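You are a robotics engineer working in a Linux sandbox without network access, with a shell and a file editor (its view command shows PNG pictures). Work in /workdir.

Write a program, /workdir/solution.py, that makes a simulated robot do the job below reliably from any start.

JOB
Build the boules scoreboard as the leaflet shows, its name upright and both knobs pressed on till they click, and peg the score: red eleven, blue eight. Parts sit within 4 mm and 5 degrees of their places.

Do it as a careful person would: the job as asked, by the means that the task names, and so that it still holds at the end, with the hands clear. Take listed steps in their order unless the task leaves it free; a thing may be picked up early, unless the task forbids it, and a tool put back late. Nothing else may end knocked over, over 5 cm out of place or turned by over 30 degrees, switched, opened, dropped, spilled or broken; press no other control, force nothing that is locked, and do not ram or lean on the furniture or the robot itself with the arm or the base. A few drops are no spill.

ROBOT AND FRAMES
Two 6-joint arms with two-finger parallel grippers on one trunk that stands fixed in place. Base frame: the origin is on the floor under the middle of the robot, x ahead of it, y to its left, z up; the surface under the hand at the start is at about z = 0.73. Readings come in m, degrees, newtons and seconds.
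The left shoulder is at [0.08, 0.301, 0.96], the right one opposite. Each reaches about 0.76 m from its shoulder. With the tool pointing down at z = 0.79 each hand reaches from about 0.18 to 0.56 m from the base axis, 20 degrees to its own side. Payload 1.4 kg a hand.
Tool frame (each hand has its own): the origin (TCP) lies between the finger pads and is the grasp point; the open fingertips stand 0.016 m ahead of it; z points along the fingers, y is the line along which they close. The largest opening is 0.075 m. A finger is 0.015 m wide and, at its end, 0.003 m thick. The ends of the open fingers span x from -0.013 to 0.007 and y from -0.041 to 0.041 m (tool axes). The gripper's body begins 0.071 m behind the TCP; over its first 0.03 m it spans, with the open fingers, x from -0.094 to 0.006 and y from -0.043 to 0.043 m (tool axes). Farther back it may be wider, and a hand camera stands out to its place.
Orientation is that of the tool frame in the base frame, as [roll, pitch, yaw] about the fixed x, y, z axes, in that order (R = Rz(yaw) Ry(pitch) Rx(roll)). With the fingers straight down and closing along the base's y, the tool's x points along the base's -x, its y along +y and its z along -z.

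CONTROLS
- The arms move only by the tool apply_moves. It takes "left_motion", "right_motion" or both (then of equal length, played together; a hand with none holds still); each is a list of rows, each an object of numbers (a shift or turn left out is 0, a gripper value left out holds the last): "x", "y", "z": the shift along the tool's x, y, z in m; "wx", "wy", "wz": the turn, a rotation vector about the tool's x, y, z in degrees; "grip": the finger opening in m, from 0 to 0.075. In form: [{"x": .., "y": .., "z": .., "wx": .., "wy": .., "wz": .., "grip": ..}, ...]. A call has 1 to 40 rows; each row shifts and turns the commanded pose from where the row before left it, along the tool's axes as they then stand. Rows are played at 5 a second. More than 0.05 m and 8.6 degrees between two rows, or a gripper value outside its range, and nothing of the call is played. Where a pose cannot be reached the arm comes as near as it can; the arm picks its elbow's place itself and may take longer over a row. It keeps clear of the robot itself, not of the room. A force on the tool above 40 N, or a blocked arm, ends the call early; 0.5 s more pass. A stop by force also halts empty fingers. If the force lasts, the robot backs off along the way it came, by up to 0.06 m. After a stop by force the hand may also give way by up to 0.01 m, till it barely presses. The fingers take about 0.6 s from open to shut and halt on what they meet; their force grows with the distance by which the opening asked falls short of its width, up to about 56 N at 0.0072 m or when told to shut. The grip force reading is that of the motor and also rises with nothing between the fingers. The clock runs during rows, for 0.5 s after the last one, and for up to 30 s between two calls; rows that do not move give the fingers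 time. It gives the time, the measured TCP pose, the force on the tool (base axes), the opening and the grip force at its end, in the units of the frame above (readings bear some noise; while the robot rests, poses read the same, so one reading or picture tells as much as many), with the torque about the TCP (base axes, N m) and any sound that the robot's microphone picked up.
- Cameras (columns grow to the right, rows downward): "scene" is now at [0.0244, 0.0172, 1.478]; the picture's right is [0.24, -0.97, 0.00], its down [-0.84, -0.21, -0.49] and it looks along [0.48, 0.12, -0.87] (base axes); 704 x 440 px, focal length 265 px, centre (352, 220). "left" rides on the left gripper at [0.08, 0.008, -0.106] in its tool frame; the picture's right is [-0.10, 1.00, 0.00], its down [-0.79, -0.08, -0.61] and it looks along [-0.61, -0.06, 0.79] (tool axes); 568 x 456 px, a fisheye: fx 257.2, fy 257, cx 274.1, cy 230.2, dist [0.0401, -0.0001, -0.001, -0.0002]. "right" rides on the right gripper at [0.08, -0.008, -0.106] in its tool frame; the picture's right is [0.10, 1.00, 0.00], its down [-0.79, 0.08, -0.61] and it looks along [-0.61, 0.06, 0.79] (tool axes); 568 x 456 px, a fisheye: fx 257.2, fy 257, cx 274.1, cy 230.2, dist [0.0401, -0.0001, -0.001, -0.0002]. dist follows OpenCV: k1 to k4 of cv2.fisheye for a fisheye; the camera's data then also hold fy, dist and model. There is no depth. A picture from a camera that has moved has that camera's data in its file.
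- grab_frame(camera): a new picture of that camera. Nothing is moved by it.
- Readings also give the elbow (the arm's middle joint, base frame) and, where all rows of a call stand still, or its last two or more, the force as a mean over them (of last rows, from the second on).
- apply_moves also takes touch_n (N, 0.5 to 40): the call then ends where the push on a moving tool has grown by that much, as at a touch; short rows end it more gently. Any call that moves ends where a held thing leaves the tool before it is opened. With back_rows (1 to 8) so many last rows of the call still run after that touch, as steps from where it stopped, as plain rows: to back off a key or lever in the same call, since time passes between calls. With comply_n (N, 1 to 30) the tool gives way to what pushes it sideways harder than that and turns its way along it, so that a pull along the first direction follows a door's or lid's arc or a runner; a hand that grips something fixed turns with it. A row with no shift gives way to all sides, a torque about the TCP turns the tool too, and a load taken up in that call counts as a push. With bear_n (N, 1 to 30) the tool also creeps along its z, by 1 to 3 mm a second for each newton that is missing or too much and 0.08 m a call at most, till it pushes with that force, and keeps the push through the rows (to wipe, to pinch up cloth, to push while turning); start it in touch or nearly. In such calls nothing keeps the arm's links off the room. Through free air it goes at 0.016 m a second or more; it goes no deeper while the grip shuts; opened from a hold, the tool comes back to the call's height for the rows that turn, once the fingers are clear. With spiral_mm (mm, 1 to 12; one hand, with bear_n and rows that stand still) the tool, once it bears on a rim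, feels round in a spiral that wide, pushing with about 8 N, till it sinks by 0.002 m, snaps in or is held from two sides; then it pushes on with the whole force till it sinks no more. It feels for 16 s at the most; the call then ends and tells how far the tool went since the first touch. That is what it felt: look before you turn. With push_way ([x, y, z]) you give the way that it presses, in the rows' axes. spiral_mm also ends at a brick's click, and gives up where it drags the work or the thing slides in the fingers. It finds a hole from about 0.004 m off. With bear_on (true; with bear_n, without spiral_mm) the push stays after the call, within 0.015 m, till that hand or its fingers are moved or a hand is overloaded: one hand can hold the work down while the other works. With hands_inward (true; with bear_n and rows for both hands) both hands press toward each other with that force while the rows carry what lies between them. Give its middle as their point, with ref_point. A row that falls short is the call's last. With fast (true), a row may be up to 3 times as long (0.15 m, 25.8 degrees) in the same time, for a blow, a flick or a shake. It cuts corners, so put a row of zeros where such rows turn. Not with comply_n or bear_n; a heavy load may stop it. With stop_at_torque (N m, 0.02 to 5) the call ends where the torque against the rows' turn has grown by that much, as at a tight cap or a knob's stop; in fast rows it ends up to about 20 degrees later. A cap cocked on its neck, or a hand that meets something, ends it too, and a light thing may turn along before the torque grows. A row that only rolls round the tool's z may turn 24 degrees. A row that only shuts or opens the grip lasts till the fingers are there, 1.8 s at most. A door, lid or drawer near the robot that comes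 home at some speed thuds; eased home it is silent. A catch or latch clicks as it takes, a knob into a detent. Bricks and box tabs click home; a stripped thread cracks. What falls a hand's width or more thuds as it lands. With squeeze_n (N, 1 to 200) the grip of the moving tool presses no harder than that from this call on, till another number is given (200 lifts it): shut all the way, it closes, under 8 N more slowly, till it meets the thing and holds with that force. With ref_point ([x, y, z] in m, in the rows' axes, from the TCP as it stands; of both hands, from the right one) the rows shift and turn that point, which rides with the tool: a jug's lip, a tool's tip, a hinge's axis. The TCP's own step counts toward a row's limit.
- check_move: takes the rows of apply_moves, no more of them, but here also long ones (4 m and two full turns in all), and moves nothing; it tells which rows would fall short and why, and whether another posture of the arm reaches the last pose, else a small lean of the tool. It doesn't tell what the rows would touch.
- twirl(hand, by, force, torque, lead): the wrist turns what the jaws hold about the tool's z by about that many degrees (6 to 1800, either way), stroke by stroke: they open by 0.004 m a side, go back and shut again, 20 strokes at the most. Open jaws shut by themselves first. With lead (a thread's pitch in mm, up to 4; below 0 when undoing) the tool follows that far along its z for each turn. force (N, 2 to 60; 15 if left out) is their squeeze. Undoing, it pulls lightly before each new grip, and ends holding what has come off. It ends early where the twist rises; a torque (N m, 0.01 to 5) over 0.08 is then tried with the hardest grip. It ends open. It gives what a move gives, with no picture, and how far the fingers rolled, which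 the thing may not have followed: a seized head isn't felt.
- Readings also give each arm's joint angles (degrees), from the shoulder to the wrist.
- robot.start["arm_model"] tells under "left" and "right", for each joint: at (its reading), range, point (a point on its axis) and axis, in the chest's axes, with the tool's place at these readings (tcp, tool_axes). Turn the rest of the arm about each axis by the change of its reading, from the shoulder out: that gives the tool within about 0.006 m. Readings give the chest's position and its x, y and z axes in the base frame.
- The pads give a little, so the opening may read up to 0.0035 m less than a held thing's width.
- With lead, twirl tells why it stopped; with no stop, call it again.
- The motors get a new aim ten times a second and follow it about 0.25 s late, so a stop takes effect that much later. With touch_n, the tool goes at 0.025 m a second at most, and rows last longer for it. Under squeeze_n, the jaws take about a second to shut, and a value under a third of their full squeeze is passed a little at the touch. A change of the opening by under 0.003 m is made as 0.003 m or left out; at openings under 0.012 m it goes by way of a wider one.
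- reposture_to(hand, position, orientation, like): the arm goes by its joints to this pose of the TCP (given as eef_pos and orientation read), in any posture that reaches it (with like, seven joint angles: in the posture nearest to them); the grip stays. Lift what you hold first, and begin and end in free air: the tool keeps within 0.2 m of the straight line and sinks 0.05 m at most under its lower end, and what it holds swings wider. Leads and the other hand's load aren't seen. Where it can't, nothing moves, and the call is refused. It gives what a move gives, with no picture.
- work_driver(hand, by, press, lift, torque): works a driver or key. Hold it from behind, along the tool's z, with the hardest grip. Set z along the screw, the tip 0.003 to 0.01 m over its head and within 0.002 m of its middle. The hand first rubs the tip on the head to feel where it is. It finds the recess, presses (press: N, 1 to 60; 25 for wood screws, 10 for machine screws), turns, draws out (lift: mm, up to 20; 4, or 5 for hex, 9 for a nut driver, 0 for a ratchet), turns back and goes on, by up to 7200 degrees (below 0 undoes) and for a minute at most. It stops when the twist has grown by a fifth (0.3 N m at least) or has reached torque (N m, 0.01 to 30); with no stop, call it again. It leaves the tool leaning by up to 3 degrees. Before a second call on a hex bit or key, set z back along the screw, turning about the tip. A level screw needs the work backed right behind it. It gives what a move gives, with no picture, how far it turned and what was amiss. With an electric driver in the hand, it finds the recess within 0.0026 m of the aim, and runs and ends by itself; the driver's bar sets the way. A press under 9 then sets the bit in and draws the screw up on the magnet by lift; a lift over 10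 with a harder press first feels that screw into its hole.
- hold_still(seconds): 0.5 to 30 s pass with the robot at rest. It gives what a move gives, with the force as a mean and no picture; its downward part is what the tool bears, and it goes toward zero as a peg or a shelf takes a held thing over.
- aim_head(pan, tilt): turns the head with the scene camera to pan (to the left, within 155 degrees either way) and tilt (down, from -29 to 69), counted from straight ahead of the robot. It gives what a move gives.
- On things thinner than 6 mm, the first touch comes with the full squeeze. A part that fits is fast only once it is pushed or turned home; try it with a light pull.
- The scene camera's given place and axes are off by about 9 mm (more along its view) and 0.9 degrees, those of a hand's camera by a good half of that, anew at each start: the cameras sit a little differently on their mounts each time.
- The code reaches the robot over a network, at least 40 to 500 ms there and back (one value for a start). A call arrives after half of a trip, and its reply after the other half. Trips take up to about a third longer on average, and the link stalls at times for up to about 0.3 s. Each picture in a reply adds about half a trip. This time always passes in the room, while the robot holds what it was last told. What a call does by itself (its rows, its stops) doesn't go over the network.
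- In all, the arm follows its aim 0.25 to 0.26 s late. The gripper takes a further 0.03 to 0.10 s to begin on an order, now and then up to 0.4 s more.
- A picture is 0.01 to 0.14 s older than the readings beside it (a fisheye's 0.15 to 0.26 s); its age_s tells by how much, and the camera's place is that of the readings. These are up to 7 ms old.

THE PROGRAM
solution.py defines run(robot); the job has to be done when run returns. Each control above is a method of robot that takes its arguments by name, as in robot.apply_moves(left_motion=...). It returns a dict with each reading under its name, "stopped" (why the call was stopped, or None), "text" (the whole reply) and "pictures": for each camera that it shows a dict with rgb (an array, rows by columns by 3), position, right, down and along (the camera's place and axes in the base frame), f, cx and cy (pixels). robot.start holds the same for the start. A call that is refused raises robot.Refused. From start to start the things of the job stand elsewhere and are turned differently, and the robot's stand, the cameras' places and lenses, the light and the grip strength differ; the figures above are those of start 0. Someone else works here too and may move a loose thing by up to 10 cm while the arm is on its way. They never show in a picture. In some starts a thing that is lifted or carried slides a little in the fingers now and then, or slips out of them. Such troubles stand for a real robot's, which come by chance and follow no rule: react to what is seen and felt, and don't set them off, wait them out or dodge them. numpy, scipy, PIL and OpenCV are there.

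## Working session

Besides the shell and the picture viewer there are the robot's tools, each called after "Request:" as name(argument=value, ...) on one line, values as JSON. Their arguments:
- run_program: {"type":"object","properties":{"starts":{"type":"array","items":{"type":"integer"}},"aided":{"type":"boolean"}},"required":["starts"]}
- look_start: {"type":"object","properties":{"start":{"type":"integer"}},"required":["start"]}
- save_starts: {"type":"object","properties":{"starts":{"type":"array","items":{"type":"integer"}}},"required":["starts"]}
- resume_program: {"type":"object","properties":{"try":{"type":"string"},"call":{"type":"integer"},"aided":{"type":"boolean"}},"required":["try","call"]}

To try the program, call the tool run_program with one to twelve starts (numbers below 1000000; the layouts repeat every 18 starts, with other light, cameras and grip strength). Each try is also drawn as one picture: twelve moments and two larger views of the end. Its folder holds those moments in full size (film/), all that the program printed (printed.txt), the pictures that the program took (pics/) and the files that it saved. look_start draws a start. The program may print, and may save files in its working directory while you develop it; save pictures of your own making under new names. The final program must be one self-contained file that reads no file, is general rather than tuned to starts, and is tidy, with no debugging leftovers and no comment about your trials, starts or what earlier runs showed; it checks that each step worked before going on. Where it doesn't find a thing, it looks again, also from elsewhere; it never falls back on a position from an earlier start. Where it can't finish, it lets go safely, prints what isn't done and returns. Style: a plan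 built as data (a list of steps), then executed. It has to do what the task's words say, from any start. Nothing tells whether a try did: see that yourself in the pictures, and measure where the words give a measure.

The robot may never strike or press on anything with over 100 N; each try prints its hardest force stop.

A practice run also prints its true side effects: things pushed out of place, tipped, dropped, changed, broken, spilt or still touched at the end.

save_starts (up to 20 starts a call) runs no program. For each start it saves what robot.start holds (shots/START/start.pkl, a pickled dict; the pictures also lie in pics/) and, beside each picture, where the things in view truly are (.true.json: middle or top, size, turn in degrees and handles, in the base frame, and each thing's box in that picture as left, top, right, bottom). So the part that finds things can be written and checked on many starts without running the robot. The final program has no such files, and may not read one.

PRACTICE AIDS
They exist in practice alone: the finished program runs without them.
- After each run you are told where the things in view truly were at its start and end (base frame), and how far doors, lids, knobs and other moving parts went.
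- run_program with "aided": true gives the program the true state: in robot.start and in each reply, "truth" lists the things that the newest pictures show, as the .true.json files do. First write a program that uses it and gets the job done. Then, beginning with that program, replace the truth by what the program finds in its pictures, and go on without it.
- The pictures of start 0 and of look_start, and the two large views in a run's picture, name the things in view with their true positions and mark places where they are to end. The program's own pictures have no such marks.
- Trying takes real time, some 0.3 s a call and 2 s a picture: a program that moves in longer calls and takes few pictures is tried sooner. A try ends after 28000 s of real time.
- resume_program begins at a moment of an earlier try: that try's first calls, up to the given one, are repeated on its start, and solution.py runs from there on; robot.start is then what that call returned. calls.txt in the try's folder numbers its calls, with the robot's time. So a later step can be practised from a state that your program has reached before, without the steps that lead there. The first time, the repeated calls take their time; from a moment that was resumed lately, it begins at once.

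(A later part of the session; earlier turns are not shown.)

```bash
cd /workdir && ls && ls runs | tail -15 && wc -l src/*.py && grep -n "take first peg\|first peg" runs/028_start163/trace.txt | head -40
```

```text
dev
pics
runs
shots
solution.py
src
start0
027_start158
027_start159
027_start160
028_start163
028_start164
028_start165
028_start166
028_start167
028_start169
028_start170
028_start171
028_start173
028_start175
028_start176
028_start179
   222 src/a_geometry.py
   320 src/b_shapes.py
   121 src/c_picture.py
   278 src/d_world.py
   402 src/e_arms.py
   243 src/f_paths.py
   293 src/g_grips.py
   561 src/h_job.py
    65 src/i_plan.py
  2505 total
11:  10   22   32   search first peg True [392.12 -26.78]
399: 779 1460 2542  place first peg
400: 779 1460 2542   bring first peg False
401: 779 1460 2543    take first peg left grip [  0.   9. -15.] z[ 0.   -0.71  0.71]
412: 809 1524 2597    insert first peg short 0 strength 10
414: 820 1558 2644     look left,right foot 82/61 rpos 87/61 bpos 80/91 hold 92 nbar 84/78 slat 68 leaf 91/71 jack 77 chal 88 fkno 81/79 skno 86 fpeg 75 speg 64 first peg off [  2.19 -24.89   2.83] rot [ 2.42 -0.12 -2.18]
416: 825 1566 2657     look left,right foot 89/70 rpos 8/59 bpos 84/85 hold 90 nbar 75/64 slat 76 leaf 89/71 jack 16 chal 64 fkno 45/81 skno 90 fpeg 73 speg 58 first peg off [ -2.63 -24.59   0.92] rot [ 0.42  0.18 -1.64]
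419: 829 1575 2667     enter first peg short 0 strength 10
431: 846 1613 2756     verify first peg
432: 849 1614 2761      look left,right foot 87/64 rpos 10/57 bpos 11/94 hold 83 nbar 65/73 slat 75 leaf 90/69 jack 12 chal 65 fkno 85/85 skno 57 fpeg 10 speg 76 first peg off [-0.  0. -0.] rot [-0. -0. -0.]
433: 849 1614 2761      spot first peg False
434: 849 1614 2761      observe left   thing=first peg
435: 854 1626 2775      look left,right foot 83/60 rpos 45!/57 bpos 94 nbar 75/71 leaf 84/66 jack 84 fkno 69/84 skno 90 fpeg 16 first peg off [ 0.  0. -0.] rot [ 0.  0. -0.]
436: 854 1626 2775      spot first peg False
437: 854 1626 2775      observe right   thing=first peg
438: 859 1634 2783      look left,right foot 88/62 rpos 87/58 bpos 93 nbar 76/61 leaf 85/75 jack 84 fkno 70/75 skno 91 fpeg 15 first peg off [ 0.  0. -0.] rot [0. 0. 0.]
439: 859 1634 2783      spot first peg False
440: 859 1634 2783      lose first peg
441: 859 1634 2783     ! insert Trouble("the first peg isn't home")
442: 859 1634 2783    ! bring Trouble("the first peg isn't home")
443: 859 1634 2783   ! place Trouble("the first peg isn't home")
448: 867 1645 2796   spot first peg False
449: 867 1645 2802   search first peg True [523.15 358.8 ]
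450: 867 1645 2802   lose first peg tumbled=False
454: 875 1662 2824   search first peg True [523.34 358.83]
455: 875 1662 2824  place first peg
456: 875 1662 2824   bring first peg False
457: 875 1662 2833    take first peg left grip [ 0. 12. -4.] z[ 0.   -0.82 -0.57]
469: 907 1736 2904     look left foot 86 rpos 93 bpos 82 slat 66 leaf 83 jack 85 chal 66 fpeg 53 first peg off [-31.75 -49.53 -86.02] rot [ -0.45  -0.32 124.69]
481: 926 1770 2958    take first peg left grip [  0.   7. -22.] z[ 0.   -0.77  0.64]
490: 945 1807 2990     ! take Trouble('something stops the fingers before the first peg')
491: 945 1807 2990    ! bring Trouble('something stops the fingers before the first peg')
492: 945 1807 2990   ! place Trouble('something stops the fingers before the first peg')
493: 945 1807 2990  place first peg
494: 945 1807 2990   bring first peg False
495: 945 1807 2994    take first peg left grip [  0.   7. -22.] z[ 0.   -0.77  0.64]
504: 960 1830 3015     ! take Trouble('something stops the fingers before the first peg')
505: 960 1830 3015    ! bring Trouble('something stops the fingers before the first peg')
506: 960 1830 3015   ! place Trouble('something stops the fingers before the first peg')
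507: 960 1830 3015  place first peg
```

```bash
cd /workdir && cat src/h_job.py
```

```text
# ---------------------------------------------------------------- the job

# Looks over the table: how far each arm is turned outward, and how far the hands lean.
SURVEY = [((35, 5), 28), ((-5, -30), 28), ((-35, 10), 0), ((10, -35), 0), ((70, 35), 25), ((35, -5), 5)]


def seat_pose(things, name):
    """Where a part belongs, going by the parts that it goes into."""
    seat = SEATS[name]
    poses = [things[base].pose @ inv(SEATS[base].pose) @ seat.pose for base in seat.bases]
    if len(poses) == 1:
        return poses[0]
    left, right = (apply(pose, tip + seat.depth * Z) for pose, tip in zip(poses, seat.tips))
    x, z = unit(right - left), unit(sum(poses)[:3, 2])
    return frame([x, np.cross(z, x), z], (left + right) / 2 - seat.depth * z)


def nearest_twin(kind, pose, other):
    """Of the turns that leave a thing the same, the one that takes its pose nearest to another."""
    return kind.twins[np.argmin(apart(pose @ kind.twins, other)[1])]


def misfit(things, body):
    """How far a part is out of its seat, and how far off its line."""
    seat, home = SEATS[body.name], seat_pose(things, body.name)
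    tip, way = np.mean(seat.tips, 0), np.array(seat.way)
    offset = apply(inv(home) @ body.pose @ inv(nearest_twin(body.kind, home, body.pose)), tip) - tip
    return -offset @ way, norm(np.cross(offset, way))


def sunk(things, body):
    """Whether a post is so deep that it can only be in its mortise, though it may have shifted or tilted the foot."""
    out, aside = misfit(things, body)
    return "post" in body.name and -0.02 < out < TENON * MM - 0.005 and aside < 0.025


def engaged(things, body):
    """Whether a part is at least a little way into its seat."""
    if body.name == "foot":
        return False
    out, aside = misfit(things, body)
    return sunk(things, body) or -0.02 < out < SEATS[body.name].depth - 0.001 and aside < 0.008


class Fitting:
    """A held part on the way into its seat, where it is to be let go so far short."""

    def __init__(self, things, arm, twin, short):
        self.things, self.arm, self.twin, self.short = things, arm, twin, short
        self.body, self.seat = arm.load, SEATS[arm.load.name]
        if engaged(things, self.body):
            self.twin = nearest_twin(self.body.kind, self.home, self.body.pose)

    @property
    def home(self):
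        return seat_pose(self.things, self.body.name)

    @property
    def way(self):
        return self.home[:3, :3] @ self.seat.way

    @property
    def tip(self):
        """In the tool's frame."""
        return apply(self.body.rel @ inv(self.twin), np.mean(self.seat.tips, 0))

    @property
    def out(self):
        """How far the part has still to go."""
        return (apply(self.aim(0.0), self.tip) - apply(self.arm.tool.pose, self.tip)) @ self.way

    def aim(self, out):
        """The tool's pose with the part in line with its seat and so far out of it."""
        return move(-out * self.way) @ self.home @ self.twin @ inv(self.body.rel)


class Job(Mover):
    """What the plan's steps do, and how they are checked."""

    def __init__(self, world):
        super().__init__(world)
        self.things, self.table = world.things, None
        self.placed, self.doubted = set(), set()
        self.surveyed = self.inspected = False

    # ------------------------------------------------------------ checks

    def is_surveyed(self):
        return self.surveyed

    def has_site(self):
        return self.table is not None

    def knows_all(self):
        return all(body.known for body in self.things.values())

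    def has_room(self):
        return self.has_site() and (any(arm.load for arm in self.world.arms) or not self.obstacles())

    def is_placed(self, name):
        if name != "foot" or not self.has_site():
            return name in self.placed
        distance, degrees = apart(self.things[name].pose, self.table.site)
        return self.things[name].parent is None and distance < 0.02 and degrees < 8

    def is_inspected(self):
        return self.inspected

    def obstacles(self):
        """Loose parts that lie on the board's site or can still be got from behind it, but for the one whose turn it is."""
        table, turns = self.table, [name for name in SEATS if not self.is_placed(name)]
        return [body for body in table.loose() if [body.name] != turns[:1]
                and (table.in_the_way(body, table.site) or body in table.shut_in and table.can_take(body, self.world.known()))]

    # ------------------------------------------------------------ finding things

    def look(self, *cameras, target=None):
        """New pictures; loose things that aren't where they were are sought in them, the target most readily."""
        world, views = self.world, self.world.look(*cameras)
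        for body in world.known():
            if body.parent is None and sum(map(world.merit, world.family(body))) < (0 if target and target.rides_on(body) else -1.2):
                world.search(body, views, (*body.centre[:2], 0.16))
        if target and target.parent is None:
            world.turns_out_otherwise(target, views)
        if any(body.seated for body in world.known()):
            self.table.site = self.things["foot"].pose
        return views

    def survey(self):
        """Looks over the table with the arms out of the way, then from the hands; what no hand saw clearly counts as not found."""
        world, sure = self.world, set()
        loose = [body for name, body in self.things.items() if name not in IN_HOLDER]
        for arm in world.arms:
            self.travel(arm, arm.polar(-arm.chain.side * heading(arm.tool.pose[:3, 3] - arm.chain.base), 0.2, 0.99, 10))
            self.park(arm)
        views = self.look("scene")
        for body in loose:
            world.search(body, views)
        for k, (outwards, lean) in enumerate(SURVEY):
            for arm, outward in sorted(zip(world.arms, outwards), key=lambda pair: -pair[1]):
                self.travel(arm, arm.polar(outward, 0.28, 1.02, lean, 20 * (-1) ** (k + 1)))
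            views = self.look(*HANDS)
            sure = {body for body in loose if body.known and world.merit(body) > (-0.5 if body in sure else CLEARLY)}
            for body in set(loose) - sure:
                self.lose(body, tumbled=False)
            sure |= {body for body in loose if body not in sure and world.search(body, views) and world.merit(body) > CLEARLY}
            if k >= 2 and len(sure) == len(loose):
                break
        for body in set(loose) - sure:
            self.lose(body, tumbled=False)
        self.surveyed = True

    def choose_site(self):
        self.table = Table(self.world)
        self.table.choose_site()

    def lose(self, body, tumbled=True):
        body.tumbled |= tumbled
        for member in self.world.family(body):
            if member.known and self.surveyed:
                self.ghosts.append(Ghost(member.shape, member.pose))
            member.known = False
            self.placed.discard(member.name)

    def watch(self, place, width):
        """Pictures of a stretch of table round a place, from both free hands and from the head."""
        across = place + self.random.normal(size=3)
        for arm in self.world.arms:
            if not arm.load and not self.observe(arm, place + np.outer((-0.5, 0.5), width * Y), across):
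                self.park(arm)
            across = arm.camera.pose[:3, 3]
        return self.look(*HANDS, "scene")

    def find(self):
        """Looks for a lost thing where it was last, and then farther and farther from there."""
        body = next(body for body in self.things.values() if not body.known)
        last = np.r_[body.centre[:2], TABLE]
        x, y = grid((0.3, 0.52), np.arange(-0.4, 0.7, 0.2))
        places = [body.centre, last] + sorted(np.c_[x, y, np.full(len(x), TABLE)], key=lambda place: norm(place - last))
        for k, place in enumerate(places):
            if self.recognise(body, self.watch(place, 0.24 if k else 0.08)):
                if body.parent or norm(body.centre - place) < 0.03:
                    return
                # What was seen off to one side has to bear a close look.
                self.lose(body, tumbled=False)
                if self.recognise(body, self.watch(body.centre, 0.04)):
                    return
        raise Trouble("can't find the " + body.name)

    def recognise(self, body, views):
        """Whether the pictures show a lost thing in the holder, in its seat or lying loose."""
        world, holder = self.world, self.things["holder"]
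        if body.name in IN_HOLDER:
            pose = holder.pose @ move(np.array(IN_HOLDER[body.name]) * MM)
            if apart(pose, body.pose)[0] < 0.25 and world.spot(body, views, holder, [pose], spread(1.5, 2)):
                return True
        bases = SEATS[body.name].bases if body.name in SEATS else ()
        if bases and all(map(self.is_placed, bases)) and misfit(self.things, body)[1] < 0.04 and self.spot_seated(body, views):
            return True
        return world.search(body, views)

    def spot_seated(self, body, views):
        """Whether the pictures show a part in its seat, however deep."""
        seat, home = SEATS[body.name], seat_pose(self.things, body.name)
        poses = [home @ move(-out * np.array(seat.way)) for out in np.arange(0, min(seat.depth, 0.06), 0.006)]
        return self.world.spot(body, views, self.things[seat.bases[0]], poses, spread((0.6, 0.6, 3), 1))

    # ------------------------------------------------------------ taking and leaving

    def take(self, body, leg):
        """Takes a part up, or only grips it if it is in its seat; where it has been moved, nothing is taken."""
        arm, planned, base, lifts = leg.arm, body.pose @ leg.twin, body.parent, not body.seated
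        opening = leg.grip.width + 2 * body.kind.spare
        self.park(self.other(arm))
        self.fingers(arm, opening)
        self.travel(arm, arm.angles(planned @ leg.grip.pose @ shift(z=-STANDOFF)))
        for back, tolerance in ((0.028, 0.004), (0.018, 0.0015)):
            self.look(arm.hand, target=body)
            self.check_place(arm, body)
            pose = body.pose @ nearest_twin(body.kind, body.pose, planned)
            distance, degrees = apart(pose, planned)
            if distance > 0.02 or degrees > 12:
                return
            tool = pose @ leg.grip.pose
            self.settle(arm, tool @ shift(z=-back), tolerance, tool[:3, 2])
        self.doubted.discard(body)
        self.approach(arm, tool, 0.0013)
        if apart(tool, arm.tool.pose)[0] > 0.007:
            self.back_off(arm)
            raise Trouble("something stops the fingers before the " + body.name)
        if self.fingers(arm, 0.0, squeeze_n=body.kind.squeeze)["stopped"]:
            self.fingers(arm, 0.0, squeeze_n=min(body.kind.squeeze, 7))
            self.fingers(arm, 0.0, squeeze_n=body.kind.squeeze)
        if not -0.005 < arm.gap - leg.grip.width < 0.003:
            self.fingers(arm, max(opening, arm.gap + 0.008))
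            self.lose(body)
            self.back_off(arm)
            raise Trouble("missed the " + body.name)
        # The pads centre the thing and square it up.
        held = leg.grip.pose @ twist(untwist(inv(tool) @ arm.tool.pose) * (1, 0, 1, 0, 1, 0))
        body.settle(arm.tool, inv(held), in_pads(held, 1.5, 2) + spread(0.3, 0.8))
        arm.load, arm.burden, arm.grip = body, body.kind.weight, held
        # Held chalk looks much like a strip of the table, so pictures of it only count once it has missed its hole.
        body.trusted = body.name == "chalk"
        shown = lifts and base and self.world.merit(base) > CLEARLY
        if lifts:
            self.approach(arm, shift(z=LIFT) @ arm.tool.pose, 0.007)
        self.look_at_load(arm, arm.hand)
        if shown and self.world.merit(base) < -CLEARLY:
            self.put_back(arm, tool, base)

    def put_back(self, arm, tool, holder):
        """Lowers the holder that has come up with a part, and lets go of both."""
        body = arm.load
        self.approach(arm, tool, 0.003)
        body.settle(holder, move(np.array(IN_HOLDER[body.name]) * MM), spread(1.5, 2))
        self.release(arm)
        self.lose(holder, tumbled=False)
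        raise Trouble("the holder came up with the " + body.name)

    def check_place(self, arm, body):
        """A part that doesn't show where it is thought to be is sought from elsewhere before the fingers go there."""
        if self.world.merit(body) < 0 and body not in self.doubted:
            self.doubted.add(body)
            holder = self.things["holder"]
            gone = body.parent is holder and sum(map(self.world.merit, self.world.family(holder))) < 0
            self.lose(holder if gone else body, tumbled=False)
            self.back_off(arm)
            raise Trouble("the " + body.name + " isn't where it was")

    def look_at_load(self, arm, *cameras, moved=True):
        """New pictures of a held part, which may have slid in the fingers if it has been moved."""
        self.check_load(arm)
        if moved and not arm.load.trusted:
            arm.load.loosen(in_pads(inv(arm.load.rel), 1.5, 1.5))
        views = self.look(*cameras, target=self.things["foot"])
        self.check_load(arm)
        if moved and self.world.turns_out_otherwise(arm.load, views):
            raise Trouble("the " + arm.load.name + " is the wrong way round")

    def check_load(self, arm):
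        body = arm.load
        if arm.gap < min(grip.width for grip in body.kind.grips) / 3:
            arm.load, arm.burden, body.known = None, 0.0, False
            self.world.lay(body, body.pose, LOOSE)
            self.lose(body)
            raise Trouble("the " + body.name + " slipped out")

    def release(self, arm):
        """Opens the fingers and draws them back."""
        body, arm.load = arm.load, None
        self.fingers(arm, arm.gap + 2 * body.kind.spare)
        self.back_off(arm)

    def put(self, arm, pose):
        """Lays the held thing down on the table in a pose."""
        body = arm.load
        self.park(self.other(arm))
        self.travel(arm, arm.angles(shift(z=LIFT) @ pose @ arm.hold))
        self.look_at_load(arm, arm.hand)
        self.settle(arm, shift(z=0.018) @ pose @ arm.hold, 0.003, Z)
        self.approach(arm, shift(z=-0.001) @ pose @ arm.hold, 0.0025)
        self.relax(arm)
        body.tumbled &= bool(body.failures)
        if body.name == "slate":
            body.settle(self.things["holder"], inv(self.things["holder"].pose) @ pose, spread(1.5, 1))
        else:
            self.world.lay(body, self.world.at_rest(body), LAID)
        self.release(arm)
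        self.look(arm.hand, target=body)

    def set_down(self, arm):
        """Leaves a held part in its seat if it is part way in, the slate in its holder, and others on a free spot."""
        body, holder = arm.load, self.things["holder"]
        if engaged(self.things, body):
            return self.leave(Fitting(self.things, arm, None, 0.0))
        try:
            if body.name == "slate":
                slot = Stop(body.kind, holder.pose @ move(np.array(IN_HOLDER["slate"]) * MM))
                leg = Transfer(self.world.arms, body, set(self.world.known()) - {holder}).anywhere([slot])
            else:
                leg = self.next_leg(body, aside=True)[1]
        except NoGrip:
            # It is lowered to the table as it hangs from the hand.
            spheres, tool, body.tumbled = self.space(arm).spheres, hand_axes(lean=15), True
            tool = shift(z=0.002 - (apply(tool, spheres[:, :3])[:, 2] - spheres[:, 3]).min()) @ tool
            leg = Transfer(self.world.arms, body, self.world.known()).anywhere(self.table.spots(body, [tool @ inv(arm.hold)]))
        self.put(arm, leg.stop.poses[leg.choice])

    # ------------------------------------------------------------ putting together

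    def insert(self, fitting):
        across, clicks = fitting.arm.camera.pose[:3, 3], self.world.clicks
        for _ in range(3):
            if not engaged(self.things, fitting.body):
                across = self.line_up(fitting, across)
            if (self.enter(fitting) and not self.wedged(fitting)) or not self.withdraw(fitting):
                break
            fitting.body.trusted = False
        else:
            fitting.body.tumbled = True
            raise Trouble("the " + fitting.body.name + " won't go in")
        try:
            if fitting.seat.clicks and fitting.out < 0.006:
                self.press(fitting)
        finally:
            if self.world.clicks > clicks and fitting.seat.clicks:
                self.placed.add(fitting.body.name)
            self.leave(fitting)
        if not self.verify(fitting.body):
            raise Trouble("the " + fitting.body.name + " isn't home")

    def line_up(self, fitting, across):
        """Holds a part just before its seat, watched by the other hand across a line of sight; where that one looked from."""
        arm, seat, watcher, home = fitting.arm, fitting.seat, self.other(fitting.arm), fitting.home
        if apart(arm.tool.pose, fitting.aim(seat.depth + 0.01))[0] > 0.02:
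            self.park(watcher)
            self.travel(arm, arm.angles(fitting.aim(seat.depth + 0.02)))
            across = arm.camera.pose[:3, 3]
        swept = [(shape, move(fitting.way * deeper) @ T) for shape, T in arm.solids() for deeper in (0.02, fitting.out)]
        self.observe(watcher, apply(home, np.array(seat.tips)) - seat.depth * fitting.way, across, swept)
        for first, above, tolerance in ((True, 0.01, 0.003), (False, 0.007, 0.0013)):
            self.look_at_load(arm, *HANDS, moved=first)
            if apart(home, fitting.home)[0] > 0.02:
                raise Trouble("the board has moved")
            self.settle(arm, fitting.aim(seat.depth + above), tolerance, fitting.way, fitting.tip)
        self.glide(arm, fitting.aim(seat.depth - 0.002), 0.05)
        return watcher.camera.pose[:3, 3]

    def enter(self, fitting):
        """Feels a part into its seat; whether it went in far enough to be let go."""
        arm, seat, stalls, stirs, least = fitting.arm, fitting.seat, 0, 0, fitting.out
        while stalls < 4 and stirs < 15:
            out = fitting.out
            inside = seat.depth - out
            if misfit(self.things, fitting.body)[1] > 0.009:
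                return False
            if out < fitting.short + (0.003 if stalls > 1 or fitting.short else 0.002 if stalls else 0.0015):
                if not fitting.short and not seat.clicks:
                    self.bed(fitting)
                return True
            if inside > 0.003 and not stalls:
                self.glide(arm, fitting.aim(max(out - min(2 * inside, seat.stride), fitting.short - 0.003)), 0.1)
            else:
                radius, stirs = 0.001 if inside > 0.003 else 0.002 + 0.001 * stalls, stirs + 1
                force = min(seat.touch, seat.swing / arm.swing(fitting.way, fitting.tip)) * (1 + stalls / 2)
                self.stir(arm, fitting.aim(out), fitting.tip, fitting.way, force, radius, seat.sway)
            stalls, least = 0 if fitting.out < least - 0.001 else stalls + 1, min(least, fitting.out)
            if stirs % 4 == 3:
                self.look_at_load(arm, *HANDS, moved=False)
                stirs, least = stirs + 1, fitting.out
        return engaged(self.things, fitting.body) and fitting.out < max(*seat.slides, min(seat.depth / 2, 0.015))

    def wedged(self, fitting):
        """Whether the slate runs beside a groove, which shows in the posts being forced apart."""
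        if fitting.body.name != "slate":
            return False
        self.look_at_load(fitting.arm, *HANDS, moved=False)
        return angle(*(self.things[name].pose[:3, 2] for name in fitting.seat.bases)) > 2.8

    def bed(self, fitting):
        """Bears on a part till it goes no deeper."""
        for _ in range(4):
            out = fitting.out
            self.stir(fitting.arm, fitting.aim(out), fitting.tip, fitting.way, 1.7 * fitting.seat.touch, 0.0005, fitting.seat.sway)
            if fitting.out > out - 0.001:
                break

    def withdraw(self, fitting):
        """Works a part back out of its seat; whether it came free. A sunk post stays, since the foot would come along."""
        arm, seat, stalls = fitting.arm, fitting.seat, 0
        if sunk(self.things, fitting.body):
            self.look_at_load(arm, *HANDS, moved=False)
            if sunk(self.things, fitting.body):
                return False
        while stalls < 4 and fitting.out < seat.depth + 0.005:
            out = fitting.out
            back = move(-0.012 * fitting.way) @ (fitting.aim(out) if engaged(self.things, fitting.body) else arm.tool.pose)
            self.glide(arm, back, 0.1)
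            if fitting.out < out + 0.004:
                self.stir(arm, fitting.aim(fitting.out), fitting.tip, fitting.way, -seat.touch, 0.001, seat.sway)
            stalls += fitting.out < out + 0.004
        return stalls < 4

    def press(self, fitting):
        """Presses ever harder till it clicks, as long as something holds against it."""
        arm, q, clicks = fitting.arm, fitting.arm.angles(fitting.aim(0.0)), self.world.clicks
        rest = arm.orders([q], rubs=False)[0]
        for force in np.arange(6, min(arm.strength(q) + 3, 36), 2.5):
            if self.world.clicks == clicks and fitting.out > -0.005 - 0.0004 * force:
                self.play(arm, np.linspace(arm.order, rest + arm.strain(q, force * fitting.way, fitting.tip), 4)[1:])

    def leave(self, fitting):
        """Lets go of a part in its seat."""
        body, base = fitting.body, self.things[fitting.seat.bases[0]]
        if not fitting.short:
            self.relax(fitting.arm, 0.5 * fitting.seat.touch * fitting.way)
        out = fitting.out if fitting.out > fitting.short + 0.004 else 0.0
        # A knob that has clicked is home, and chalk drops home by itself.
        depth = 0.4 if body.name in self.placed or body.name == "chalk" and not out else 3.0
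        body.settle(base, inv(base.pose) @ move(-out * fitting.way) @ fitting.home, spread((0.5, 0.5, depth), 0.8))
        self.release(fitting.arm)

    def evidence(self, body):
        """How clearly the newest pictures showed a part all the way in its seat; the posts hide the slate's sides."""
        out, aside = misfit(self.things, body)
        return self.world.merit(body) if out < 0.003 and aside < (0.008 if body.name == "slate" else 0.004) else -CLEARLY

    def verify(self, body):
        """Looks whether a part is home, from other sides if need be; a knob is home once it has clicked."""
        base, seen, evidence = self.things[SEATS[body.name].bases[0]], False, 0.0
        for arm in (None, *self.world.arms):
            if arm:
                self.observe(arm, np.array([body.centre]), self.other(arm).camera.pose[:3, 3], thing=body)
            views = self.look(*HANDS)
            if SEATS[body.name].clicks:
                return body.name in self.placed
            if self.world.merit(body) > 0 or self.spot_seated(body, views):
                seen, evidence = True, max(evidence + self.evidence(body), 0.0)
                if evidence > CLEARLY:
                    body.settle(base, inv(base.pose) @ seat_pose(self.things, body.name), spread(0.4, 0.6))
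                    self.placed.add(body.name)
                    return True
        self.placed.discard(body.name)
        if not seen:
            self.lose(body)
        return False

    # ------------------------------------------------------------ whole steps

    def next_leg(self, body, aside):
        """The goal of a part's way and its next leg; a part that is only put aside goes where it will be handy."""
        name, site = body.name, self.table.site
        goal = seat_stop(name, site @ SEATS[name].pose if aside or name == "foot" else seat_pose(self.things, name))
        if body.parent is None:
            self.world.lay(body, self.world.at_rest(body), LAID)
        transfer = Transfer(self.world.arms, body, self.world.known())
        if name == "name bar" and body.pose[2, 2] < 0.7:
            return goal, transfer.anywhere(self.table.tipping_spots(transfer))
        if not aside:
            return goal, transfer.plan(goal, lambda: [] if body.seated or engaged(self.things, body) else self.table.spots(body))
        goal.things, spots = self.table.standing(name, site), self.table.spots(body)
        for spot in spots:
            spot.things = transfer.things + self.table.board(body)
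        try:
            return goal, transfer.plan(goal, lambda: spots, direct=False)
        except NoGrip:
            return goal, transfer.anywhere(self.table.spots(body))

    def bring(self, name, aside=False):
        """Takes a part to its place, or only out of the way; one that is still in the hand is taken anew if it can be."""
        body, self.inspected, self.ghosts = self.things[name], False, []
        self.table.seed += 1
        for arm in self.world.arms:
            arm.wariness *= bool(body.failures)
            if arm.load and not arm.load.name == name == "slate":
                self.set_down(arm)
        if body.seated and not body.failures and self.verify(body):
            return
        for _ in range(10):
            if not body.known:
                raise Trouble("lost the " + name)
            goal, leg = self.next_leg(body, aside)
            try:
                if leg.arm.load is not body:
                    self.take(body, leg)
                elif leg.stop is goal and name != "foot":
                    return self.insert(Fitting(self.things, leg.arm, goal.twins[leg.choice], goal.slides[leg.choice]))
                else:
                    self.put(leg.arm, leg.stop.poses[leg.choice])
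                    if aside or leg.stop is goal:
                        return
            except Trouble:
                body.failures.append((leg.arm, leg.grip.pose))
                raise
        raise Trouble("too many regrasps")

    def place(self, name, aside=False):
        """Brings a part to its place; where no grip does, a thing that lies close by is moved, and it is looked at anew."""
        try:
            self.bring(name, aside)
        except NoGrip:
            body = self.things[name]
            for arm in self.world.arms:
                if arm.load:
                    self.set_down(arm)
            near = [other for other in self.table.loose() if other is not body and self.world.crowded(body, body.pose, 0.05, [other])]
            if near:
                self.bring(near[self.random.integers(len(near))].name, aside=True)
            if body.parent is None:
                self.lose(body, tumbled=False)
            raise

    def clear_site(self):
        for body in self.random.permutation(self.obstacles()):
            self.table.shut_in.discard(body)
            self.place(body.name, aside=True)

    def inspect(self):
        """Looks at the whole board from its front."""
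        points = apply(self.things["foot"].pose, [(-0.08, -0.03, 0.02), (0.08, 0.0, 0.2)])
        for arm in self.world.arms:
            self.park(arm)
        for arm in self.world.arms:
            self.observe(arm, points, apply(self.things["foot"].pose, X))
        self.look(*HANDS, "scene")
        unsure = [self.things[name] for name in SEATS if name != "foot" and self.evidence(self.things[name]) < CLEARLY]
        self.inspected = all([self.verify(body) for body in unsure])

    def stand_down(self):
        """Lets go of whatever is held, and draws the hands back."""
        for arm, _ in itertools.product(self.world.arms, range(3)):
            try:
                if arm.load:
                    self.check_load(arm)
                    self.set_down(arm)
                self.park(arm)
            except Trouble as trouble:
                print("while letting go:", trouble)
```

```bash
cd /workdir && sed -n 399,560p runs/028_start163/trace.txt | cut -c1-230
```

```text
 779 1460 2542  place first peg
 779 1460 2542   bring first peg False
 779 1460 2543    take first peg left grip [  0.   9. -15.] z[ 0.   -0.71  0.71]
 784 1480 2557     fingers 30.0 -> 32.6 force 0
 790 1495 2570     look left foot 76 rpos 59 bpos 55 hold 82 nbar 70 leaf 81 fpeg 72 speg 77
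 792 1500 2574     settle 2 miss [-1.2 -0.5  1.8] deg 0.08 trim [-0.1  0.2  0.  -0.4 -0.1 -0.1]
 794 1502 2577     look left foot 76 rpos 30 bpos 70 hold 80 leaf 81 fpeg 63 speg 70
 800 1515 2586     settle 6 miss [-0.1 -0.4  1.6] deg 0.19 trim [ 0.1  0.3  0.4 -0.8  0.1 -0.1]
 802 1517 2587     glide miss [-3.1 -0.4  0.3] deg 0.4 
 804 1518 2588     glide miss [0.2 0.2 0.2] deg 0.3 
 805 1520 2590     fingers 0.0 -> 12.9 force 33
 807 1523 2593     glide miss [-0.2  1.5 -5.3] deg 0.5 
 809 1524 2596     look left foot 74 bpos 89 hold 78 leaf 84 fpeg 68 speg 74 
 809 1524 2597    insert first peg short 0 strength 10
 813 1543 2619     observe right   
 820 1558 2644     look left,right foot 82/61 rpos 87/61 bpos 80/91 hold 92 nbar 84/78 slat 68 leaf 91/71 jack 77 chal 88 fkno 81/79 skno 86 fpeg 75 speg 64 first peg off [  2.19 -24.89   2.83] rot [ 2.42 -0.12 -2.18]
 822 1564 2651     settle 2 miss [ 1.8 -0.   0.9] deg 0.30 trim [-0.1 -0.2  0.2  0.2 -0.1  0. ]
 825 1566 2657     look left,right foot 89/70 rpos 8/59 bpos 84/85 hold 90 nbar 75/64 slat 76 leaf 89/71 jack 16 chal 64 fkno 45/81 skno 90 fpeg 73 speg 58 first peg off [ -2.63 -24.59   0.92] rot [ 0.42  0.18 -1.64]
 827 1572 2663     settle 2 miss [-0.6  0.6 -0. ] deg 0.45 trim [-0.1  0.1  0.3 -0.5 -0.2  0.1]
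 829 1575 2667     glide miss [-1.4  0.1 -1.3] deg 0.1 tip [  0.8   1.2 -15.1] rot [ 0.1  0.1 -0.1]
 829 1575 2667     enter first peg short 0 strength 10
 831 1581 2674      stir 0.7N r2 tip [  2.6  -0.6 -10.8] rot [ 0.5  1.2 -0.1]
 833 1583 2678      glide miss [-1.2 -0.1 -0.7] deg 0.1 tip [ 0.8  0.8 -1.3] rot [-0.  -0.1 -0. ]
 835 1589 2697      stir 1.2N r0 tip [ 2.3 -0.6  0.7] rot [ 0.5  1.  -0.1]
 837 1595 2714      stir 1.2N r0 tip [-0.1 -1.2  2.6] rot [0.4 0.6 0.1]
 839 1601 2730      stir 1.2N r0 tip [ 1.2 -0.2  5.3] rot [0.4 1.1 0.1]
 841 1607 2745      stir 1.2N r0 tip [ 0.4 -0.8  8.2] rot [0.6 0.8 0. ]
 843 1609 2748     relax tip [ 0.3 -0.4  8. ] rot [ 0.5  0.8 -0. ]
 843 1609 2748     release left
 844 1610 2751       REPLY None ['heard: thud']
 844 1610 2751      fingers 28.9 -> 28.9 force 0
 846 1613 2756      glide miss [-1.   0.7 -2.1] deg 0.6 
 846 1613 2756     verify first peg
 849 1614 2761      look left,right foot 87/64 rpos 10/57 bpos 11/94 hold 83 nbar 65/73 slat 75 leaf 90/69 jack 12 chal 65 fkno 85/85 skno 57 fpeg 10 speg 76 first peg off [-0.  0. -0.] rot [-0. -0. -0.]
 849 1614 2761      spot first peg False
 849 1614 2761      observe left   thing=first peg
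 854 1626 2775      look left,right foot 83/60 rpos 45!/57 bpos 94 nbar 75/71 leaf 84/66 jack 84 fkno 69/84 skno 90 fpeg 16 first peg off [ 0.  0. -0.] rot [ 0.  0. -0.]
 854 1626 2775      spot first peg False
 854 1626 2775      observe right   thing=first peg
 859 1634 2783      look left,right foot 88/62 rpos 87/58 bpos 93 nbar 76/61 leaf 85/75 jack 84 fkno 70/75 skno 91 fpeg 15 first peg off [ 0.  0. -0.] rot [0. 0. 0.]
 859 1634 2783      spot first peg False
 859 1634 2783      lose first peg
 859 1634 2783     ! insert Trouble("the first peg isn't home")
 859 1634 2783    ! bring Trouble("the first peg isn't home")
 859 1634 2783   ! place Trouble("the first peg isn't home")
 859 1634 2783  find
 859 1634 2783   observe left  
 861 1639 2787   observe right  
 867 1645 2796   look left,right,scene foot 77/87/59 rpos 83/41 bpos 93/93/35 nbar 72/54/75 slat 90 leaf 83/87/88 jack 83/80/69 chal 85/83/60 fkno 56 skno 90/79
 867 1645 2796   spot first peg False
 867 1645 2802   search first peg True [523.15 358.8 ]
 867 1645 2802   lose first peg tumbled=False
 867 1645 2802   observe left  
 869 1656 2809   observe right  
 875 1662 2818   look left,right,scene foot 76/53/72 rpos 80/88/49 bpos 89/45 hold 91 nbar 70/86/87 slat 60/31 leaf 91/83/78 jack 73/56 chal 87 fkno 50/63 skno 63
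 875 1662 2824   search first peg True [523.34 358.83]
 875 1662 2824  place first peg
 875 1662 2824   bring first peg False
 875 1662 2833    take first peg left grip [ 0. 12. -4.] z[ 0.   -0.82 -0.57]
 880 1696 2857     fingers 30.0 -> 28.9 force 0
 884 1703 2863     look left foot 78 rpos 92 bpos 81 slat 77 leaf 89 jack 85 chal 69 fpeg 60
 886 1709 2868     settle 2 miss [ 0.3  2.1 -0.2] deg 0.61 trim [ 0.1 -0.3  0.7 -0.6 -0.2 -0.2]
 888 1710 2871     look left foot 81 rpos 91 bpos 85 slat 81 leaf 89 jack 89 chal 76 fpeg 63
 894 1724 2880     settle 6 miss [-0.8 -0.6 -4.4] deg 0.56 trim [-0.1 -0.6  0.3 -0.3 -0.4  0.1]
 896 1726 2882     glide miss [-0.   2.8  1.2] deg 0.4 
 898 1728 2886     glide miss [0.9 0.1 1.3] deg 0.2 
 900 1729 2888     glide miss [-0.3 -1.9  0.4] deg 0.7 
 902 1730 2892     glide miss [-1.1 -0.7  0.1] deg 0.3 
 903 1732 2897     fingers 0.0 -> 13.7 force 34
 905 1735 2900     glide miss [-0.3  0.7 -2.5] deg 0.6 tip [-44.   86.6 -73.6] rot [  79.7 -103.2  -41.2]
 907 1736 2904     look left foot 86 rpos 93 bpos 82 slat 66 leaf 83 jack 85 chal 66 fpeg 53 first peg off [-31.75 -49.53 -86.02] rot [ -0.45  -0.32 124.69]
 907 1736 2913    put left 
 911 1753 2936     look left foot 56 rpos 80 bpos 90 hold 87 jack 82 chal 92 fpeg 91 
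 913 1758 2943     settle 2 miss [-1.7  0.6  0.2] deg 0.46 trim [ 0.1 -0.   0.  -0.4 -0.2  0.1]
 915 1760 2945     glide miss [ 1.6 -2.1  4.2] deg 0.6 tip [ 163.9  138.5 -205.7] rot [  68.3 -118.1  -30.5]
 917 1762 2948     glide miss [ 1.4 -2.1  3.6] deg 1.1 tip [ 164.1  139.3 -205.8] rot [  68.5 -118.2  -31.3]
 919 1763 2950     relax tip [ 164.6  138.9 -205.2] rot [  68.4 -118.5  -31.2]
 921 1765 2952     relax tip [ 164.4  138.9 -205.1] rot [  68.4 -118.5  -31.1]
 921 1765 2952     release left
 922 1766 2953      fingers 28.9 -> 29.2 force 0
 924 1769 2955      glide miss [ 1.2 -0.2 -2. ] deg 0.1 
 926 1770 2958     look left foot 56 rpos 84 bpos 89 slat 87 jack 86 chal 93 fpeg 83
 926 1770 2958    take first peg left grip [  0.   7. -22.] z[ 0.   -0.77  0.64]
 927 1772 2959     fingers 30.0 -> 29.2 force 0
 933 1789 2975     look left foot 68 bpos 92 hold 90 slat 89 jack 69 chal 91 fpeg 83
 935 1794 2978     settle 2 miss [-1.5  1.   0. ] deg 0.61 trim [-0.1 -0.2 -0.  -0.2 -0.   0. ]
 937 1795 2981     look left foot 76 bpos 90 jack 68 chal 91 fpeg 75
 939 1800 2985     settle 2 miss [ 0.4 -0.1  0.1] deg 0.27 trim [-0.  -0.2  0.1 -0.3 -0.   0.2]
 941 1802 2986     glide miss [ 1.6 -5.3  4.6] deg 0.9 
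 943 1804 2988     relax 
 945 1807 2990     glide miss [ 0.4  0.1 -1.7] deg 0.6 
 945 1807 2990     ! take Trouble('something stops the fingers before the first peg')
 945 1807 2990    ! bring Trouble('something stops the fingers before the first peg')
 945 1807 2990   ! place Trouble('something stops the fingers before the first peg')
 945 1807 2990  place first peg
 945 1807 2990   bring first peg False
 945 1807 2994    take first peg left grip [  0.   7. -22.] z[ 0.   -0.77  0.64]
 946 1810 2996     fingers 30.0 -> 29.2 force 0
 948 1812 3000     look left foot 62 bpos 95 hold 83 slat 87 jack 67 chal 88 fpeg 81
 950 1817 3004     settle 2 miss [ 0.7 -0.1  0.5] deg 0.09 trim [-0.  -0.2  0.1 -0.4 -0.1  0.2]
 952 1819 3007     look left foot 63 bpos 91 slat 89 jack 63 chal 85 fpeg 76
 954 1824 3010     settle 2 miss [ 0.1  0.4 -2.2] deg 0.26 trim [ 0.1 -0.3  0.1  0.  -0.1  0.2]
 956 1826 3012     glide miss [ 0.2 -6.3  4.9] deg 1.0 
 958 1827 3013     relax 
 960 1830 3015     glide miss [-0.2 -0.2 -0.2] deg 0.4 
 960 1830 3015     ! take Trouble('something stops the fingers before the first peg')
 960 1830 3015    ! bring Trouble('something stops the fingers before the first peg')
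 960 1830 3015   ! place Trouble('something stops the fingers before the first peg')
 960 1830 3015  place first peg
 960 1830 3015   bring first peg False
 960 1830 3018    take first peg left grip [  0.   7. -22.] z[ 0.   -0.77  0.64]
 961 1833 3020     fingers 30.0 -> 29.2 force 0
 965 1836 3023     look left foot 70 bpos 94 hold 89 slat 90 jack 66 chal 88 fpeg 79
 967 1841 3027     settle 2 miss [-0.4  1.7 -1.6] deg 0.36 trim [ 0.2 -0.3 -0.   0.1 -0.   0.1]
 969 1842 3029     look left foot 74 bpos 90 chal 90 fpeg 77
 971 1847 3032     settle 2 miss [-0.9 -0.5 -1.1] deg 0.34 trim [-0.  -0.6  0.1  0.1 -0.1  0. ]
 973 1849 3034     glide miss [-0.3 -4.5  5.6] deg 0.8 
 975 1850 3036     glide miss [-0.5 -4.3  4.6] deg 1.0 
 977 1852 3037     relax 
 978 1854 3039     fingers 0.0 -> 12.6 force 31
 980 1856 3042     glide miss [-2.   2.7 -2.9] deg 0.3 tip [ 163.7  114.3 -211.1] rot [  68.1 -119.3  -28.6]
 982 1858 3045     look left foot 72 bpos 85 slat 86 jack 69 chal 89 fpeg 89 
 982 1858 3045    insert first peg short 0 strength 9
 990 1889 3082     observe right   
 997 1905 3104     look left,right foot 85/82 rpos 86/44 bpos 93/69 nbar 81/72 slat 53/66 leaf 81 jack 75 chal 82 fkno 84/71 skno 100 fpeg 93 first peg off [  1.21 -35.42   1.52] rot [-1.5   0.18  1.09]
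 999 1911 3109     settle 2 miss [ 0.1 -1.5 -1.8] deg 0.39 trim [-0.2 -0.2  0.   0.1 -0.2  0.2]
1002 1912 3113     look left,right foot 75/80 rpos 86/48 bpos 95/66 nbar 84/74 slat 77/69 leaf 90/81 jack 77 chal 81 fkno 89/78 skno 91 fpeg 90 first peg off [  2.04 -24.49  -1.19] rot [-0.42  0.11  0.11]
1008 1925 3125     settle 6 miss [ 1.6  0.3 -0.7] deg 0.17 trim [-0.1 -0.1 -0.2  0.1 -0.2  0.2]
1010 1928 3129     glide miss [ 1.   1.  -0.4] deg 0.4 tip [ -1.4   0.6 -13.9] rot [-0.3 -0.1 -0.1]
1010 1928 3129     enter first peg short 0 strength 10
1012 1934 3142      stir 0.7N r2 tip [  0.2  -0.3 -13.2] rot [-0.2  0.3  0. ]
1014 1939 3157      stir 1.0N r3 tip [  1.2  -1.3 -11.1] rot [0.4 0.6 0.1]
1016 1942 3161      glide miss [-0.9  5.5 -2.4] deg 1.1 tip [-4.5  2.6 -5.9] rot [-0.3 -1.  -0.1]
1018 1944 3166      glide miss [-1.   6.4 -2.5] deg 1.8 tip [-5.5  3.1 -2.3] rot [-0.7 -1.6 -0.2]
1020 1946 3171      glide miss [ 0.2  5.6 -2.6] deg 1.6 tip [-5.6  3.  -0.8] rot [-0.6 -1.5  0.3]
1022 1952 3184      stir 1.2N r0 tip [-2.8  2.5 -3.2] rot [-0.3 -0.8  0.1]
1024 1954 3187     relax tip [-4.   3.  -3.9] rot [-0.4 -1.1  0. ]
1024 1954 3187     release left
1025 1955 3190       REPLY None ['heard: thud']
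1025 1955 3190      fingers 28.6 -> 28.9 force 0
1027 1958 3193      glide miss [-0.7 -2.1 -3. ] deg 0.5 
1027 1958 3193     verify first peg
1030 1959 3198      look left,right foot 79/83 rpos 81/53 bpos 92/68 nbar 70/71 slat 87/75 leaf 80/80 jack 72 chal 80 fkno 84/60 skno 97 fpeg 11 first peg off [-0.  0.  0.] rot [-0. -0.  0.]
1030 1959 3198      spot first peg False
1030 1959 3198      observe left   thing=first peg
1037 1976 3211      look left,right foot 52/83 rpos 90/52 bpos 85/71 hold 76 nbar 89/70 slat 77 leaf 76/79 jack 77 chal 85 fkno 92/63 skno 96 fpeg 11 first peg off [-0. -0.  0.] rot [-0.  0.  0.]
1037 1976 3211      spot first peg False
1037 1976 3211      observe right   thing=first peg
1042 1981 3217      look left,right foot 60/80 rpos 91/95 bpos 83/58 hold 75 nbar 88/69 slat 72 leaf 78/79 jack 77 chal 87 fkno 96/93 skno 98 fpeg 11 first peg off [-0.  0.  0.] rot [-0. -0.  0.]
1042 1981 3217      spot first peg False
1042 1981 3217      lose first peg
1042 1981 3217     ! insert Trouble("the first peg isn't home")
1042 1981 3217    ! bring Trouble("the first peg isn't home")
1042 1981 3217   ! place Trouble("the first peg isn't home")
1042 1981 3217  find
1042 1981 3217   observe left  
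1044 1989 3222   observe right  
1052 2003 3237   look left,right,scene foot 85/69 rpos 91/60/40 bpos 69/67/41 hold 89 nbar 85/73/85 slat 92 leaf 88/87/72 jack 79 chal 84 fkno 83/80/80 skno 83/76/69
1052 2003 3237   spot first peg False
1052 2003 3239   search first peg True [534.17 355.11]
1052 2003 3239   lose first peg tumbled=False
1052 2003 3239   observe left  
```

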